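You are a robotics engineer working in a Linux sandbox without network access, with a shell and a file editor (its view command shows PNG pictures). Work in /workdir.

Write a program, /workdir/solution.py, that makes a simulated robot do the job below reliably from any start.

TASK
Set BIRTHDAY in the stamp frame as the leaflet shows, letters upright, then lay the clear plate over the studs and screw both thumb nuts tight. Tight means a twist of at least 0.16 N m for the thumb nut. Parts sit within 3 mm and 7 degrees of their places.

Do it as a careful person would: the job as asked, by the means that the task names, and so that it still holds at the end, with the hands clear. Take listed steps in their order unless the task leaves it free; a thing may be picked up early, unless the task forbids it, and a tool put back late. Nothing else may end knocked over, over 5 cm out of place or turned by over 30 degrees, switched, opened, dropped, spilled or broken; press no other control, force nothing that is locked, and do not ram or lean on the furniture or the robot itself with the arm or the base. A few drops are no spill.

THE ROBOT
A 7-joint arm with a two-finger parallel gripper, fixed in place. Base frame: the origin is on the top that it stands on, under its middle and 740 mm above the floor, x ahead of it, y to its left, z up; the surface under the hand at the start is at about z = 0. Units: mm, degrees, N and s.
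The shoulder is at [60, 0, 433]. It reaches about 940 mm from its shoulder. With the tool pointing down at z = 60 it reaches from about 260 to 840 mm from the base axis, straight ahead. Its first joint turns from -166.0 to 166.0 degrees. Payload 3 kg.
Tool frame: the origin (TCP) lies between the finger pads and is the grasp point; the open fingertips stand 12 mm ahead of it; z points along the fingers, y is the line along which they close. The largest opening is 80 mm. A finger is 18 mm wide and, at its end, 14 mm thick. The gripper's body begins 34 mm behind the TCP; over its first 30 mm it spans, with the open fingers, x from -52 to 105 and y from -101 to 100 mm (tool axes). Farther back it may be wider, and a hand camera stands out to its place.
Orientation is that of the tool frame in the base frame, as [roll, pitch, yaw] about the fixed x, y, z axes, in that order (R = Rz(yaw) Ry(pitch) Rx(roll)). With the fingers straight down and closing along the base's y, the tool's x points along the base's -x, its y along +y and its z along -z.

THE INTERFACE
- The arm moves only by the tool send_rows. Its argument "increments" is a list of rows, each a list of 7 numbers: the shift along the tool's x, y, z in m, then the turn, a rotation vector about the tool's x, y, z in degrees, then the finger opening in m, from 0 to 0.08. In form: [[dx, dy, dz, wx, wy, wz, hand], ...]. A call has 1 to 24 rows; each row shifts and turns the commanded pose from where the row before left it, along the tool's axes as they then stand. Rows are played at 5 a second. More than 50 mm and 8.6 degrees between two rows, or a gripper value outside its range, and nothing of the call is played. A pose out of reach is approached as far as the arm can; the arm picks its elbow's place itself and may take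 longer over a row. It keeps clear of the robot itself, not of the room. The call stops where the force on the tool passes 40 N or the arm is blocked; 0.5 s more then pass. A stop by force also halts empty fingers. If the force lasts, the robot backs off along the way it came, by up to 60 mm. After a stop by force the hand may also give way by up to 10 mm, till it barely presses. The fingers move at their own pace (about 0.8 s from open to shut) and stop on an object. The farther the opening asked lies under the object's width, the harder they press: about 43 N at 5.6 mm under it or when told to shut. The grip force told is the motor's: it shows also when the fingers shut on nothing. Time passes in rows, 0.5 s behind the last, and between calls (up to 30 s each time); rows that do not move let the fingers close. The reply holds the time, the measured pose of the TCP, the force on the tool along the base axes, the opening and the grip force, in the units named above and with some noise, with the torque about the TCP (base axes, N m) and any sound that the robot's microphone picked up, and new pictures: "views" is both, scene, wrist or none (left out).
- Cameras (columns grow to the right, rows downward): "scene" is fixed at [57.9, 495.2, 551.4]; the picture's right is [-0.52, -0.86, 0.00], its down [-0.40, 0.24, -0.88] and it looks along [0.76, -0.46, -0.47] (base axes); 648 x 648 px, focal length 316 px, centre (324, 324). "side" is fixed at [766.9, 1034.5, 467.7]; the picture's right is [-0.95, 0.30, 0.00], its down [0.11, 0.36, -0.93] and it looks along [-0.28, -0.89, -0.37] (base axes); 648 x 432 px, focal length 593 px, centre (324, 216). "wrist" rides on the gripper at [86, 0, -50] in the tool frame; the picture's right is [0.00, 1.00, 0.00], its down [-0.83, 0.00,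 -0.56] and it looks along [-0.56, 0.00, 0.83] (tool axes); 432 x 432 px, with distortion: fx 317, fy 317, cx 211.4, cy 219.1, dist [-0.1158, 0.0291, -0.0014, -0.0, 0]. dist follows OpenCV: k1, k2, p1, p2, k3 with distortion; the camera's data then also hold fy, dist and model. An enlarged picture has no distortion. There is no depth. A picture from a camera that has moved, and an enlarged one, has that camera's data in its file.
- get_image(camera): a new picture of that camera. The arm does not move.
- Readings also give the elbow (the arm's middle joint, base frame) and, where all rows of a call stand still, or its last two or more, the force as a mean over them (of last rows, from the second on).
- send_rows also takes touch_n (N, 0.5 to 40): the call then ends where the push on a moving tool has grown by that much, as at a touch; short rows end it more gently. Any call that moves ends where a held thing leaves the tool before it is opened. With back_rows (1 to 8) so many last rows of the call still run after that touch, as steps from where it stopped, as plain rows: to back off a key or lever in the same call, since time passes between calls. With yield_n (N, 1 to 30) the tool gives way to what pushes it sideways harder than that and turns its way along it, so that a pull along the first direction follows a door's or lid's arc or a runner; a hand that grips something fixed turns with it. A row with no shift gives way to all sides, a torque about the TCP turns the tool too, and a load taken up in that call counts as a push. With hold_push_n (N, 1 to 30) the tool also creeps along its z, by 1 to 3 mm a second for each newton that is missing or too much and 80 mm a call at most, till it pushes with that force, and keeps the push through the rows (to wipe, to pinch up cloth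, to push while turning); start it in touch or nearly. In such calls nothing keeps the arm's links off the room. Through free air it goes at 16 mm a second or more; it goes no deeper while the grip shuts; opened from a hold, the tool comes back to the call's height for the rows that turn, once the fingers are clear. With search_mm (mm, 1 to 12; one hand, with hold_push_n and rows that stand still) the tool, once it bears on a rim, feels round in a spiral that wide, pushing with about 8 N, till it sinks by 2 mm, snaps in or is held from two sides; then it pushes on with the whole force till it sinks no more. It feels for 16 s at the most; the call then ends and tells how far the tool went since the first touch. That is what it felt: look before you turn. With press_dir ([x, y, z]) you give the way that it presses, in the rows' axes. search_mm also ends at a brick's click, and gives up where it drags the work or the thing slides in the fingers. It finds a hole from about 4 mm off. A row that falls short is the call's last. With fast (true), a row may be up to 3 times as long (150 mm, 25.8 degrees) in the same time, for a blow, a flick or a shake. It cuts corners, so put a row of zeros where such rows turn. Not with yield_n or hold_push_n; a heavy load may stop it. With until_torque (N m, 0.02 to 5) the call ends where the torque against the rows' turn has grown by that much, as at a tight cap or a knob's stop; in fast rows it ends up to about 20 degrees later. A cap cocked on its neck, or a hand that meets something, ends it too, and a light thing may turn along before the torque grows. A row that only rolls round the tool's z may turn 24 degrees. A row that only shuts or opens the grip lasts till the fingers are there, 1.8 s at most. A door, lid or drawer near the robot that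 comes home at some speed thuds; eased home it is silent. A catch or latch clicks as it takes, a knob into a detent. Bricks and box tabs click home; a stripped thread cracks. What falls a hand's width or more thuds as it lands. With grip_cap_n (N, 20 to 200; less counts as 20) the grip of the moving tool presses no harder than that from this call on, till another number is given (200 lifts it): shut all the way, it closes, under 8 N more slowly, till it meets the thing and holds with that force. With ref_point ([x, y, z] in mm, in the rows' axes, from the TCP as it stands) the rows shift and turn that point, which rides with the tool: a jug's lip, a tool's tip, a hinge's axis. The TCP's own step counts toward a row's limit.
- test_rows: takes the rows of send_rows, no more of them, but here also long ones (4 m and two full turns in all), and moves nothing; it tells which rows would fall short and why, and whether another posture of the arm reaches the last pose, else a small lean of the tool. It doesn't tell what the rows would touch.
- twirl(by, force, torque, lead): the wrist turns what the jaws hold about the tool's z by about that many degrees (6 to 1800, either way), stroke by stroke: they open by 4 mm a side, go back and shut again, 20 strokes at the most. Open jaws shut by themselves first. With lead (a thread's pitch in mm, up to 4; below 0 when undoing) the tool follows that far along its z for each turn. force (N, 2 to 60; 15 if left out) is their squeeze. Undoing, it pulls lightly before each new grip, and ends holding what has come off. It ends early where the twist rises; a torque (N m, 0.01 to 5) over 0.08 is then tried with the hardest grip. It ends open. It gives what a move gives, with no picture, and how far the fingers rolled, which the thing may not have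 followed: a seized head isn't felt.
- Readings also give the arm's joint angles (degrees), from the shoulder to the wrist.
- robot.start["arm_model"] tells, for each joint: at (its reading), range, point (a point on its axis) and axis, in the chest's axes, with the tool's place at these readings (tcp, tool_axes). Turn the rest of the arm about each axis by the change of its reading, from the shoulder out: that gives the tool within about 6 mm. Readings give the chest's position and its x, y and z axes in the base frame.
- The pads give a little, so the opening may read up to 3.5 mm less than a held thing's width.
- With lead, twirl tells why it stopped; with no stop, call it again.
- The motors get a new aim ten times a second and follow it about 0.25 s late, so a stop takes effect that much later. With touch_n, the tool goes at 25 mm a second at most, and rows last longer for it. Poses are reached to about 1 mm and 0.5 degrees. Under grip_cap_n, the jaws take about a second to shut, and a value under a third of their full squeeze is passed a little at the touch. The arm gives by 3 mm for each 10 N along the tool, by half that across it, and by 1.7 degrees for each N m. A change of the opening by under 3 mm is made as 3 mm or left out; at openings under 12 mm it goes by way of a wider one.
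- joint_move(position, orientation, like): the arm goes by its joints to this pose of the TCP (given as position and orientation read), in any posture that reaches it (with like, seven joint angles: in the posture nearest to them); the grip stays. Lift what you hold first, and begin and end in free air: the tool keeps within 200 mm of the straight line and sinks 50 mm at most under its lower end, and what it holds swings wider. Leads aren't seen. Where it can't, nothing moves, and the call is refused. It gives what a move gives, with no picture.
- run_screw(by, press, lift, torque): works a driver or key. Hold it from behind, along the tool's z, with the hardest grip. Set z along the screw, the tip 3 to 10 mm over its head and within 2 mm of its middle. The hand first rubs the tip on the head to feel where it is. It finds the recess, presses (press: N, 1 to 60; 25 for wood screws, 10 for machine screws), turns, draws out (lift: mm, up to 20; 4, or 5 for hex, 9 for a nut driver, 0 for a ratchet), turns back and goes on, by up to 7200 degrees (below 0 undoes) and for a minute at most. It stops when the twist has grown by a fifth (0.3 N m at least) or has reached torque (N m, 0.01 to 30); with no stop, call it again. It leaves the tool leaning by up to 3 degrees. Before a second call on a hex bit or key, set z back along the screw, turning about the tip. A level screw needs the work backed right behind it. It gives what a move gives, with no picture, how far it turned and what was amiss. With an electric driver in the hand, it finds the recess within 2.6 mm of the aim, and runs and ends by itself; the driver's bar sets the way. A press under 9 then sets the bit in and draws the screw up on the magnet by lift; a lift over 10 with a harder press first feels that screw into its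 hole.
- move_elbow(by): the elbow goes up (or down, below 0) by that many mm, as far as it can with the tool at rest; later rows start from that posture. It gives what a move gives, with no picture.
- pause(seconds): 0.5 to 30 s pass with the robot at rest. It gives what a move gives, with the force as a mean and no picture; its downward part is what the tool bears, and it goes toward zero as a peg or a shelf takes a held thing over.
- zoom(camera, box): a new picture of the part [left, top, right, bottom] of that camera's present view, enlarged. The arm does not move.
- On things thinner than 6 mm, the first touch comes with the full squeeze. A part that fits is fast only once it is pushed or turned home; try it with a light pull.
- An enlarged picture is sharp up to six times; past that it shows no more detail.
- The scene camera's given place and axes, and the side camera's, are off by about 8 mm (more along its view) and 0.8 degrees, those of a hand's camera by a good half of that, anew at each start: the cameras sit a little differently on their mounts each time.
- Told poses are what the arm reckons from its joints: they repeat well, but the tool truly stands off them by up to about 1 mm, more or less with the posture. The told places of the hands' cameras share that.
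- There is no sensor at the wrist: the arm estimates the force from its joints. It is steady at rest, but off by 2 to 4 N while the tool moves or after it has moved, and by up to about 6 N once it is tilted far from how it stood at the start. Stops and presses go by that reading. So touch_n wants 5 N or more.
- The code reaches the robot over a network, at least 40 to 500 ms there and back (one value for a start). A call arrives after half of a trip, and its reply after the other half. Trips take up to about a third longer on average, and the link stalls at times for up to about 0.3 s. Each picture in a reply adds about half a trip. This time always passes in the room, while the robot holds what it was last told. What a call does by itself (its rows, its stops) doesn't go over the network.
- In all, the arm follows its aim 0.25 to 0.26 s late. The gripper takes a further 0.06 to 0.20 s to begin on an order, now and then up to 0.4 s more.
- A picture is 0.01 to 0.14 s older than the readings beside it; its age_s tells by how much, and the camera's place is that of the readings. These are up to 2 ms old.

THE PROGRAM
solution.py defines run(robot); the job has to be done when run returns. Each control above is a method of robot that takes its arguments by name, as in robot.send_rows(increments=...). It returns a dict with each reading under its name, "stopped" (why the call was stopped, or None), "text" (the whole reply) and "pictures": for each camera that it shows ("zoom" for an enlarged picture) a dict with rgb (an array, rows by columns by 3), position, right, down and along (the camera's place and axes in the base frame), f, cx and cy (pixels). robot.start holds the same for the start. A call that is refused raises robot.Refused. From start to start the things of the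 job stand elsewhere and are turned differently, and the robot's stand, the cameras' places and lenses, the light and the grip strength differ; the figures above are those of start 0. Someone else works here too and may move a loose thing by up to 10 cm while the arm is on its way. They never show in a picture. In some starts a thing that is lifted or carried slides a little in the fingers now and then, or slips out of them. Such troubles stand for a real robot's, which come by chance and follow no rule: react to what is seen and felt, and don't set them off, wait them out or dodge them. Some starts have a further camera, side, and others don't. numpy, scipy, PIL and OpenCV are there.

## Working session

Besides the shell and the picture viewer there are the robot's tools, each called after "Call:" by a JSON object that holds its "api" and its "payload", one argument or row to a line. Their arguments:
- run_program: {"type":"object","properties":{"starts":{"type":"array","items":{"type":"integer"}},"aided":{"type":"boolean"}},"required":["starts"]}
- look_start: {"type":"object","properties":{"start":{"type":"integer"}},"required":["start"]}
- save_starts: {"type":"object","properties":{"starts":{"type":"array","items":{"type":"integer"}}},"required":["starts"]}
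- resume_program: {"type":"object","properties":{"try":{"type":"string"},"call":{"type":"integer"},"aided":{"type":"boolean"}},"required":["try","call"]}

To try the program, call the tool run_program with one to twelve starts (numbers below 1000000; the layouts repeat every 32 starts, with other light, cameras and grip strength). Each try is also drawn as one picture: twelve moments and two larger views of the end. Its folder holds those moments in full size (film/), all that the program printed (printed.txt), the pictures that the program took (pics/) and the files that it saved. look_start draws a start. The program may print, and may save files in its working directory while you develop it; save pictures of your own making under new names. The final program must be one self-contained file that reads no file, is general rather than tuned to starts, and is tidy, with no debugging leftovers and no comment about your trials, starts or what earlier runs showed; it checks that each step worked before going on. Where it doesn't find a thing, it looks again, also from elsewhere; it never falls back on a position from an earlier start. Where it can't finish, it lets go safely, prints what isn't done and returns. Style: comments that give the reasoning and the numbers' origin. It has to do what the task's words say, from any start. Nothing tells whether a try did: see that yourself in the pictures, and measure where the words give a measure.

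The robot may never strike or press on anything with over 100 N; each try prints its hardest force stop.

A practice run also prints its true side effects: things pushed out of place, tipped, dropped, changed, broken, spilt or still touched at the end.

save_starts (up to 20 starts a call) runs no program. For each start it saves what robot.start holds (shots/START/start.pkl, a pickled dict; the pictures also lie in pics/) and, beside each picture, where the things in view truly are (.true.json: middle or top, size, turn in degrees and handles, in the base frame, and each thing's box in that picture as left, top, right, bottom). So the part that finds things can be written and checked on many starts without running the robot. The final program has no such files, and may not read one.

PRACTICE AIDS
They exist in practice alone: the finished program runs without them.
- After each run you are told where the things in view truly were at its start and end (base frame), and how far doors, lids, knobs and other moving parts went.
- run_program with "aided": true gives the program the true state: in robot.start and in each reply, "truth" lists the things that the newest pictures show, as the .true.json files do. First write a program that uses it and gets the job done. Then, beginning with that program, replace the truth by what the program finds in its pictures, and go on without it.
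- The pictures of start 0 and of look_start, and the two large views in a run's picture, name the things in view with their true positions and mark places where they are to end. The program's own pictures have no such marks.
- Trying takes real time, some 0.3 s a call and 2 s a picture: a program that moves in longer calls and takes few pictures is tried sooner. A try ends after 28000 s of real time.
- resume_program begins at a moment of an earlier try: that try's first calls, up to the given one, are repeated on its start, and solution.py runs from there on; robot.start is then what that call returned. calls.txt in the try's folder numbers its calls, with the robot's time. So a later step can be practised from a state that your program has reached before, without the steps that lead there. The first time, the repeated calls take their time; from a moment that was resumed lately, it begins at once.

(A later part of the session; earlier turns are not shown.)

```bash
cd /workdir && ls && wc -l src/*.py && cat build.sh
```

```text
__pycache__
build.sh
dv.py
fit1.py
fit2.py
he0.npy
lg.sh
lib.py
mont.py
pics
runs
shots
solution.py
src
start0
tab.py
tab.txt
truth.py
   259 src/a_base.py
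   293 src/b_arm.py
   167 src/c_frame.py
   287 src/d_parts.py
    48 src/dev.py
   179 src/e_room.py
   188 src/f_kinds.py
    69 src/g_start.py
   226 src/h_bench.py
   129 src/i_plan.py
   143 src/j_handle.py
   261 src/k_steps.py
    14 src/x_all.py
     9 src/x_p1.py
    10 src/x_s2.py
    34 src/x_survey.py
    18 src/x_t.py
  2334 total
#!/bin/bash
# build.sh x_file : dev build
cd /workdir; cat src/[a-m]_*.py src/dev.py src/$1.py > solution.py; python3 -c "import ast;ast.parse(open('solution.py').read())"
```

```bash
cd /workdir && cat src/a_base.py src/b_arm.py
```

```text
"""Sets BIRTHDAY in the stamp frame, lays the clear plate over the studs and tightens both nuts."""
import collections
import functools
import itertools

import cv2
import numpy as np
from scipy.ndimage import map_coordinates
from scipy.optimize import least_squares
from scipy.spatial.transform import Rotation

# Lengths are in mm and angles in degrees. A pose is a 4 x 4 matrix.

# ---------------------------------------------------------------- the kit
# Sizes are measured on the parts. The frame's axes: x along the row from socket 1 to 8, y away
# from the printed numbers, origin in the middle of its top face.
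FRAME_SIZE = (210.0, 44.0, 16.5)
FRAME_TOP = 28.5                    # above the table, when it sits in its holder
HOLDER_RIM = 22.0
SOCKET_SIZE = (13.0, 17.0)
SOCKET_X = (np.arange(8) - 3.5) * 17.0
STUD_X = 86.5
COLLAR_TOP, STUD_TOP = 12.2, 26.7   # above the frame's top

UP = np.array([0.0, 0.0, 1.0])
# Sets of motions that a fit may change: shifts along x, y, z are 0 to 2, turns about them 3 to 5.
ALL, LEVEL, UPRIGHT = [0, 1, 2, 3, 4, 5], [0, 1, 5], [0, 1, 2, 5]


class Trouble(Exception):
    """A step didn't work; the message tells what was seen or felt."""


# ---------------------------------------------------------------- poses
def pose(at=(0, 0, 0), turn=None):
    T = np.eye(4)
    T[:3, 3] = at
    if turn is not None:
        T[:3, :3] = turn
    return T


def rotvec(vector):
    return cv2.Rodrigues(np.radians(np.array(vector, float)))[0]


def rot(axis, angle):
    return rotvec(np.eye(3)['xyz'.index(axis)] * angle)


def turn_between(A, B):
    """The rotation vector from A to B, in A's axes."""
    return Rotation.from_matrix(A[:3, :3].T @ B[:3, :3]).as_rotvec(degrees=True)


def flat(x, y, z, yaw):
    return pose((x, y, z), rot('z', yaw))


def yaw_of(T):
    return np.degrees(np.arctan2(T[1, 0], T[0, 0]))


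def shifted(T, by):
    return pose(T[:3, 3] + by, T[:3, :3])


def at_height(T, z):
    return pose((*T[:2, 3], z), T[:3, :3])


def tilt_of(T):
    """The angle between a pose's z and the vertical, up or down."""
    return np.degrees(np.arccos(min(abs(T[2, 2]), 1.0)))


def apply(T, points):
    return np.asarray(points, float) @ T[:3, :3].T + T[:3, 3]


inv = np.linalg.inv
norm = np.linalg.norm


def unit(v):
    return v / np.maximum(norm(v, axis=-1, keepdims=True), 1e-9)


def wrap(angle, low=-180.0):
    return (angle - low) % 360.0 + low


def corners(low, high):
    return np.array(list(itertools.product(*zip(low, high))), float)


# ---------------------------------------------------------------- pictures
class View:
    """A picture and its camera. `mount` corrects the camera's told pose, in its own axes."""

    def __init__(self, picture, mount=None):
        self.rgb = np.ascontiguousarray(picture['rgb'])
        axes = np.column_stack([picture[k] for k in ('right', 'down', 'along')])
        self.told = pose(picture['position'], Rotation.from_matrix(axes).as_matrix())
        self.T = self.told if mount is None else self.told @ mount
        self.f = picture['f']
        # The told centre counts from a pixel's corner; arrays count from its middle.
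        self.centre = np.array([picture['cx'], picture['cy']]) - 0.5
        self.k1, self.k2 = picture.get('dist', (0, 0))[:2]
        self.size = np.array(self.rgb.shape[1::-1])
        self.hidden = np.zeros(self.rgb.shape[:2], np.uint8)   # where the fingers are
        self.gain = np.ones(3)                                 # takes out the colour cast

    @property
    def eye(self):
        return self.T[:3, 3]

    def colours(self):
        """The picture without its colour cast and grain."""
        return cv2.GaussianBlur((self.rgb * self.gain).astype(np.float32), (0, 0), 0.8) + 1

    def project(self, points, T=None):
        T = self.T if T is None else T
        q = (np.asarray(points, float) - T[:3, 3]) @ T[:3, :3]
        xy = q[..., :2] / np.maximum(q[..., 2:], 1.0)
        if self.k1:
            r2 = np.minimum((xy ** 2).sum(-1, keepdims=True), 2.0)
            xy = xy * (1 + self.k1 * r2 + self.k2 * r2 ** 2)
        return xy * self.f + self.centre

    def rays(self, pixels):
        seen = xy = (np.asarray(pixels, float) - self.centre) / self.f
        for _ in range(8 if self.k1 else 0):
            r2 = (xy ** 2).sum(-1, keepdims=True)
            xy = seen / (1 + self.k1 * r2 + self.k2 * r2 ** 2)
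        return np.concatenate([xy, np.ones_like(xy[..., :1])], -1) @ self.T[:3, :3].T

    def on_level(self, pixels, z):
        ray = self.rays(pixels)
        return self.eye + ray * (z - self.eye[2]) / np.minimum(ray[..., 2:], -1e-3)

    def scale(self, point):
        """Pixels per mm at that point."""
        return self.f / max((point - self.eye) @ self.T[:3, 2], 1.0)

    def shows(self, pixels, border=2):
        inside = ((pixels >= border) & (pixels <= self.size - 1 - border)).all(-1)
        at = np.clip(np.round(pixels), 0, self.size - 1).astype(int)
        return inside & (self.hidden[at[..., 1], at[..., 0]] == 0)

    def box_round(self, points, margin, T=None):
        """The square to enlarge for these points and `margin` mm round them, or None."""
        T = self.T if T is None else T
        points = np.atleast_2d(points)
        pixels = self.project(points, T)
        spare = margin * self.f / max(np.mean((points - T[:3, 3]) @ T[:3, 2]), 30)
        low, high = (np.clip(p, 0, self.size) for p in (pixels.min(0) - spare, pixels.max(0) + spare))
        if (high - low).min() < 8:
            return None
        # An enlargement is sharp up to six times.
        half = np.clip((high - low).max(), self.size.max() / 6, self.size.min()) / 2
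        middle = np.clip((low + high) / 2, half, self.size - half)
        return [int(round(v)) for v in (*(middle - half), *(middle + half))]

    def outline(self, points):
        """Mask of the convex body with these corners."""
        mask = np.zeros_like(self.hidden)
        pixels = np.clip(self.project(points), -5000, 5000)
        cv2.fillConvexPoly(mask, cv2.convexHull(np.round(pixels * 8).astype(np.int32)), 1, shift=3)
        return mask

    def flatten(self, T, half, step, image=None):
        """The plane z = 0 of T as a map, rows along its y and columns along its x, with the
        mask of what the picture shows of it."""
        image = self.rgb if image is None else image
        x, y = (np.arange(-round(h / step), round(h / step) + 1) * step for h in half)
        grid = np.stack(np.broadcast_arrays(x[None, :], y[:, None], 0.0), -1)
        pixels = self.project(apply(T, grid)).astype(np.float32)
        blur = 0.4 * step * self.scale(T[:3, 3])
        if 0.6 < blur < 6:
            image = cv2.GaussianBlur(image, (0, 0), blur)
        return (cv2.remap(image, pixels, None, cv2.INTER_LINEAR, borderMode=cv2.BORDER_REPLICATE),
                self.shows(pixels, 0))


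def edge_offsets(view, image, points, tangents, outward, reach, signed):
    """Looks across model edges, `reach` mm either way, for the sharpest step in `image`.

    With `signed`, only steps that get brighter going outward count. Returns which points found
    one, where it lies, the pixel normals and the slopes as a share of the brightness there."""
    at = view.project(points)
    along = unit(view.project(points + 0.1 * tangents) - at)
    normal = along[:, ::-1] * (1, -1)
    normal *= np.where(((view.project(points + 0.1 * outward) - at) * normal).sum(1) < 0, -1, 1)[:, None]
    span = max(2.5, reach * view.scale(points.mean(0)))
    steps = np.arange(-np.ceil(span * 2) - 2, np.ceil(span * 2) + 3) / 2
    line = at[:, None] + steps[None, :, None] * normal[:, None]
    # Five parallel lines are averaged against the grain of the picture.
    wide = (line[None] + np.arange(-2, 3)[:, None, None, None] * along[None, :, None]).astype(np.float32)
    values = np.mean([cv2.remap(image, w, None, cv2.INTER_LINEAR, borderMode=cv2.BORDER_REPLICATE)
                      for w in wide], 0).reshape(len(at), len(steps), -1)
    slope = np.gradient(cv2.GaussianBlur(values, (7, 1), 1.4).reshape(values.shape), axis=1) * 2
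    slope = slope[..., 0] if signed else norm(slope, axis=2)
    # Of two like steps the nearer one wins.
    best = (slope * (1 - 0.4 * (steps / steps[-1]) ** 2))[:, 2:-2].argmax(1) + 2
    rows = np.arange(len(at))
    for _ in range(2):
        best = np.clip(best + np.sign(slope[rows, best + 1] - slope[rows, best - 1]).astype(int)
                       * (np.maximum(slope[rows, best + 1], slope[rows, best - 1]) > slope[rows, best]),
                       1, len(steps) - 2)
    before, peak, after = (slope[rows, best + k] for k in (-1, 0, 1))
    shift = steps[best] + np.clip(0.25 * (after - before) / np.maximum(2 * peak - before - after, 1e-6), -0.5, 0.5)
    found = at + shift[:, None] * normal
    ok = (peak >= np.maximum(before, after)) & (peak > 0) & view.shows(at, 4) & view.shows(found, 4)
    return ok, found, normal, peak / (values[rows, best].mean(1) + 12)


def placed_edges(T, edges):
    return apply(T, edges[:, 0]), edges[:, 1] @ T[:3, :3].T, edges[:, 2] @ T[:3, :3].T


def moved(T, x):
    """The pose after a shift x[:3] and a turn x[3:], both along its own axes."""
    return T @ pose(x[:3], rotvec(x[3:]))


def fit_edges(view, image, T, edges, free, reaches, signed=False, faint=0.015):
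    """Moves a model until its edges lie on steps in the picture.

    `edges` holds rows of point, tangent and outward normal; `free` lists which of the six motions
    of moved() may change. Returns the pose and the share of the shown edges that were met."""
    met = 0.0
    for reach in reaches:
        points, tangents, outward = placed_edges(T, edges)
        ok, found, normal, strength = edge_offsets(view, image, points, tangents, outward, reach, signed)
        ok &= strength > faint
        if ok.sum() < 12:
            return T, 0.0
        scale = view.scale(points[ok].mean(0))

        def misses(values):
            x = np.zeros(6)
            x[free] = values
            miss = ((view.project(apply(moved(T, x), edges[ok, 0])) - found[ok]) * normal[ok]).sum(1)
            # The faint pull towards the guess settles motions that the edges leave open.
            return np.r_[miss / scale, 0.01 * values]

        fit = least_squares(misses, np.zeros(len(free)), loss='cauchy', f_scale=0.3 * reach, max_nfev=12)
        x = np.zeros(6)
        x[free] = fit.x
        T = moved(T, x)
        near = abs(fit.fun[:ok.sum()]) < max(0.35, 1 / scale)
        met = near.sum() / view.shows(view.project(points), 4).sum()
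    return T, met


def red_image(view):
    """The red channel, in which wood is brightest against holes, ink and the black holder."""
    return view.rgb[..., 0].astype(np.float32)


# ---------------------------------------------------------------- the arm
SHOULDER = np.array([60.0, 0.0, 433.0])
ARM_SPAN = (232.0, 712.0)   # shoulder to wrist: 223 folded and 719 stretched, less a reserve
UPPER_ARM, FOREARM = 326.6, 392.8
WRIST_BACK, WRIST_ASIDE = 207.0, 88.0   # the wrist's place from the TCP, by the arm model
ROLL_RANGE = (-200.0, 110.0)            # the last joint's range, less 9 degrees a side
CAMERA = np.array([86.0, 0.0, -50.0])   # in the tool's axes
DOWN = np.diag([-1.0, 1.0, -1.0])       # fingers down, camera towards the base's -x


def azimuth(point):
    return np.degrees(np.arctan2(point[1] - SHOULDER[1], point[0] - SHOULDER[0]))


def radius(point):
    return norm(point[:2] - SHOULDER[:2])


def polar(r, angle, z):
    return np.array([*(SHOULDER[:2] + r * rot('z', angle)[:2, 0]), z])


def within(point, near, far):
    """The point, moved towards or away from the first joint's axis into that ring."""
    return polar(np.clip(radius(point), near, far), azimuth(point), point[2])


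def hand(yaw, pitch=0.0):
    """The tool's axes: the camera looks towards `yaw`; `pitch` swings the fingers to its side."""
    return rot('z', yaw) @ DOWN @ rot('y', pitch)


def lean_and_roll(T):
    """Splits the tool's axes into a lean from the vertical and about the last joint's angle."""
    axis = np.cross(-UP, T[:3, 2])
    lean = unit(axis) * np.degrees(np.arctan2(norm(axis), -T[2, 2]))
    yaw = yaw_of(rotvec(-lean) @ T[:3, :3] @ DOWN)
    # The gap in the joint's range lies round 135 degrees.
    return lean, wrap(azimuth(T[:3, 3]) - yaw, -225.0)


def wrist_of(T):
    """Where the wrist is when it stands aside towards the shoulder, as in a long reach."""
    axis = T[:3, 2]
    back = T[:3, 3] - WRIST_BACK * axis
    # Close to the base the offset still points at the first joint's axis, not up.
    aim = np.array([*SHOULDER[:2], back[2] + 0.25 * (SHOULDER[2] - back[2])]) - back
    return back + WRIST_ASIDE * unit(aim - (aim @ axis) * axis)


def nominal_joints(T):
    """About the joint angles for this pose with the elbow at its top."""
    wrist = wrist_of(T)
    span = np.clip(norm(wrist - SHOULDER), 100, 719)

    def corner(a, b, opposite):
        return np.degrees(np.arccos((a * a + b * b - opposite * opposite) / (2 * a * b)))

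    # The elbow stands 82.5 mm aside, so the links' lines are 14.6 and 12.1 degrees off their axes.
    shoulder = np.degrees(np.arctan2(radius(wrist), wrist[2] - SHOULDER[2])) - corner(UPPER_ARM, span, FOREARM) - 14.6
    elbow = 206.7 - corner(UPPER_ARM, FOREARM, span)
    outward = np.degrees(np.arctan2(T[:3, 2] @ rot('z', azimuth(wrist))[:, 0], -T[2, 2]))
    return [azimuth(wrist), shoulder, 0.0, elbow, 0.0, 180 - outward - shoulder - elbow, lean_and_roll(T)[1]]


def reserve(T):
    """How many mm the arm is from being fully stretched or folded, or from its own column. A degree
    to the stop of the wrist's bend (-33 degrees, less a reserve) counts as 3 mm."""
    span = norm(wrist_of(T) - SHOULDER)
    if span > 450:
        return ARM_SPAN[1] - span
    # The robot keeps the fingers 180 mm, the camera 160 and the hand's ends 105 from the column's axis.
    near = [radius(p) for p in apply(T, [(0, 0, 0), CAMERA, (0, -101, -35), (0, 101, -35)])] - np.array([180, 165, 110, 110])
    return min(span - ARM_SPAN[0], 3 * (nominal_joints(T)[5] + 28), *near)


def in_reach(T):
    return reserve(T) >= 0 and ROLL_RANGE[0] < lean_and_roll(T)[1] < ROLL_RANGE[1]


def line(A, B, step, angle=6.0):
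    """Poses on the straight way from A to B, at most `step` mm and `angle` degrees apart."""
    turn, way = turn_between(A, B), B[:3, 3] - A[:3, 3]
    n = int(max(1, np.ceil(norm(way) / step), np.ceil(norm(turn) / angle)))
    return [pose(A[:3, 3] + way * k / n, A[:3, :3] @ rotvec(turn * k / n)) for k in range(1, n + 1)]


def reachable(T, spare=0.0):
    """The pose, moved along the radius as little as it takes to bring it within reach."""
    for _ in range(40):
        if reserve(T) >= spare:
            break
        at = T[:3, 3]
        T = pose(polar(radius(at) + (-6 if radius(at) > 500 else 6), azimuth(at), at[2]), T[:3, :3])
    return T


def sweep(A, B):
    """Poses from A to B: on the straight line, but round the base, within reach, and with the
    last joint kept off the gap in its range."""
    def coordinates(T):
        lean, roll = lean_and_roll(T)
        return np.array([*T[:3, 3], roll, *(rot('z', -azimuth(T[:3, 3])) @ lean)])

    a, b = coordinates(A), coordinates(B)
    length = norm((b - a)[:2])
    t = np.linspace(0, 1, 101)
    c = a + (b - a) * t[:, None]
    # The hand is 100 mm wide a side, and the stand reaches 80 mm beyond the first joint's axis.
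    least = np.minimum(300, np.minimum(radius(a) + 0.6 * length * t, radius(b) + 0.6 * length * (1 - t)))
    angle = np.array([azimuth(p) for p in c])
    at = np.array([polar(max(radius(p), r), q, p[2]) for p, r, q in zip(c, least, angle)])
    if abs(angle[-1] - angle[0]) > 120:
        angle = np.linspace(angle[0], angle[-1], len(t))
        at = np.array([polar(radius(p), q, p[2]) for p, q in zip(at, angle)])
    # A row may hold 50 mm and 8.6 degrees.
    turn = abs(np.diff(angle - c[:, 3])) + norm(np.diff(c[:, 4:], axis=0), axis=1) \
        + abs(np.diff(angle)) * np.radians(norm(c[1:, 4:], axis=1))
    cost = np.r_[0, np.cumsum(np.maximum(norm(np.diff(at, axis=0), axis=1) / 44, turn / 8) + 1e-6)]
    # Start and end are eased; the middle is then 1.2 times as fast as the mean.
    n = int(np.ceil(1.2 * cost[-1]))
    k = np.arange(1, n) / n
    table = np.column_stack([at, angle, c[:, 3:]])
    poses = []
    for done in cost[-1] * (k - 0.2 * np.sin(2 * np.pi * k) / (2 * np.pi)):
        row = [np.interp(done, cost, column) for column in table.T]
        poses.append(reachable(pose(row[:3], rotvec(rot('z', row[3]) @ row[5:]) @ hand(row[3] - row[4]))))
    return poses + [B]


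def finger_corners(gap, side, grow=0.0):
    """One finger as two convex bodies in the tool's axes: its tip, and the shank that spreads."""
    y = gap / 2
    tip = corners((-9 - grow, y - grow, -7), (9 + grow, y + 14 + grow, 12 + grow))
    shank = np.vstack([corners((-9 - grow, y + 5 - grow, -5), (9 + grow, y + 14 + grow, -5)),
                       corners((-11 - grow, y + 8 - grow, -37), (11 + grow, y + 26 + grow, -22))])
    return [body * (1, side, 1) for body in (tip, shank)]


class Arm:
    """Sends rows, keeps track of the commanded pose, and takes the hand camera's pictures."""

    def __init__(self, robot):
        self.robot = robot
        self.mount = np.eye(4)
        self.gain = np.ones(3)
        self.opening = 80.0
        self.note(robot.start)
        self.aim = self.T
        self.blank = View(robot.start['pictures']['wrist'])
        self.camera = pose(CAMERA, (inv(self.T) @ self.blank.told)[:3, :3])     # as told, in the tool's axes

    def note(self, reply):
        self.reply = reply
        self.T = pose(reply['position'], Rotation.from_euler('xyz', reply['orientation'], degrees=True).as_matrix())
        self.gap = reply['finger_gap']
        self.stop = reply['stopped']
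        self.settled = False

    def rows(self, poses):
        """The rows to these poses, and the pose they end at. The robot rounds a row to 0.1 mm and
        0.01 degrees, so each row makes up for the rounding of those before it."""
        rows, last = [], self.aim
        for T in poses:
            shift, turn = np.round((inv(last) @ T)[:3, 3], 1), np.round(turn_between(last, T), 2)
            rows.append([float(v) for v in (*shift / 1000, *turn, self.opening / 1000)])
            last = moved(last, np.r_[shift, turn])
        return rows, last

    def play(self, poses, opening=None, **options):
        """Goes through the poses. Returns False where the robot stopped on the way."""
        if opening is not None:
            self.opening = float(np.clip(opening, 0, 80))
        limits = np.array([49.0, 8.5]) * (3 if options.get('fast') else 1)
        poses = [T for A, B in zip([self.aim] + poses, poses) for T in line(A, B, *limits)]
        calls = int(np.ceil(len(poses) / 24))
        for part in np.array_split(np.arange(len(poses)), calls):
            rows, self.aim = self.rows([poses[i] for i in part])
            self.note(self.robot.send_rows(increments=rows, **options))
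            if not self.stop and any(key.startswith('out of reach') for key in self.reply):
                self.stop = 'a pose was out of reach'
            if self.stop:
                self.aim = self.T
                return False
        return True

    def straight(self, T, step=20.0, rest=0, **options):
        return self.play(line(self.aim, T, step) + [T] * rest, **options)

    def follow(self, poses, opening=None):
        """A long way through free air."""
        for part in np.array_split(np.arange(len(poses)), int(np.ceil(len(poses) / 24))):
            if not self.play([poses[i] for i in part], opening):
                return False
            self.straighten()
        return True

    def swing(self, T, rest=1):
        return self.follow(sweep(self.aim, T) + [T] * rest)

    def rise(self, by, **options):
        return self.straight(shifted(self.aim, by * UP), 15, **options)

    def trim(self, T, tolerance=0.2):
        """Goes to the pose and takes out the millimetre or so that the joints' friction leaves."""
        if not self.straight(T, 10, 1):
            return False
        for _ in range(3):
            miss = T[:3, 3] - self.T[:3, 3]
            if norm(miss) < tolerance and norm(turn_between(T, self.T)) < 2 * tolerance:
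                break
            if norm(miss) > 4:
                self.stop = 'it stays %.0f mm off its aim' % norm(miss)
                self.aim = self.T
                return False
            aim = pose(self.aim[:3, 3] + 0.8 * miss, self.aim[:3, :3] @ rotvec(0.8 * turn_between(self.T, T)))
            if not self.play([aim, aim]):
                return False
        return True

    def feel_down(self, depth, touch=7.0, slow=()):
        """Goes down till the hand or its load touches. Between the two depths `slow` it creeps,
        since a stop takes effect 0.25 s late. Returns how far it went."""
        start, done, poses = self.T[2, 3], 0.0, []
        while done < depth:
            done = min(depth, done + (1.2 if slow and slow[0] - 3 < done < slow[1] else 4.0))
            poses.append(shifted(self.aim, -done * UP))
        self.play(poses, touch_n=touch)
        return start - self.T[2, 3]

    def straighten(self):
        """Turns of the hand drag the elbow sideways, till joints end at their stops."""
        if abs(self.reply['joint angles'][2]) > 38:
            self.note(self.robot.move_elbow(by=80))
        if abs(self.reply['joint angles'][2]) > 90 and self.aim[2, 3] > 150:
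            angles = Rotation.from_matrix(self.aim[:3, :3]).as_euler('xyz', degrees=True)
            try:
                self.note(self.robot.joint_move(position=self.aim[:3, 3].tolist(), orientation=angles.tolist(),
                                                like=[float(q) for q in nominal_joints(self.aim)]))
            except self.robot.Refused:
                pass    # the present posture serves, too

    def grip(self, opening, **options):
        return self.play([self.aim], opening, **options)

    def settle(self):
        if not self.settled:
            self.note(self.robot.pause(seconds=0.5))
            self.settled = True

    def seen(self, picture):
        """A picture's told place and the tool's differ by about 1 mm. The hand is steered by the
        tool's, so the camera's is reckoned from that."""
        view = View(picture)
        view.told[:3, 3] = self.T[:3, 3] + view.told[:3, :3] @ self.camera[:3, :3].T @ self.camera[:3, 3]
        view.T = view.told @ self.mount
        view.gain = self.gain
        for side in (-1, 1):
            for body in finger_corners(self.gap, side, 0.7 if self.calibrated else 5.0):
                view.hidden |= view.outline(apply(self.T, body))
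        return view

    @property
    def calibrated(self):
        return not np.array_equal(self.mount, np.eye(4))

    def picture(self):
        self.settle()
        return self.seen(self.robot.get_image(camera='wrist')['pictures']['wrist'])

    def zoom(self, points, margin):
        """An enlarged picture of these points and `margin` mm round them, or None."""
        self.settle()
        box = self.blank.box_round(points, margin, self.T @ self.camera @ self.mount)
        return box and self.seen(self.robot.zoom(camera='wrist', box=box)['pictures']['zoom'])


def looking_at(point, axes, distance, slant):
    """The tool pose from which the camera sees the point `slant` degrees off the fingers' way."""
    return pose(point - axes @ (CAMERA + distance * rot('y', -slant)[:, 2]), axes)


def vantage(point, roll, distance, slant, low=90.0):
    """A pose to look at the point from, leaning only as far as the reach asks for."""
    angle = azimuth(point)
    for lean in (0, 10, 20, 30) if radius(point) > 500 else (0, -10, -20):
        T = looking_at(point, rotvec(rot('z', angle)[:, 1] * -lean) @ hand(angle - roll), distance, slant)
        T[2, 3] = max(T[2, 3], low)
        if reserve(T) >= 25:
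            break
    return reachable(T, 25)
```

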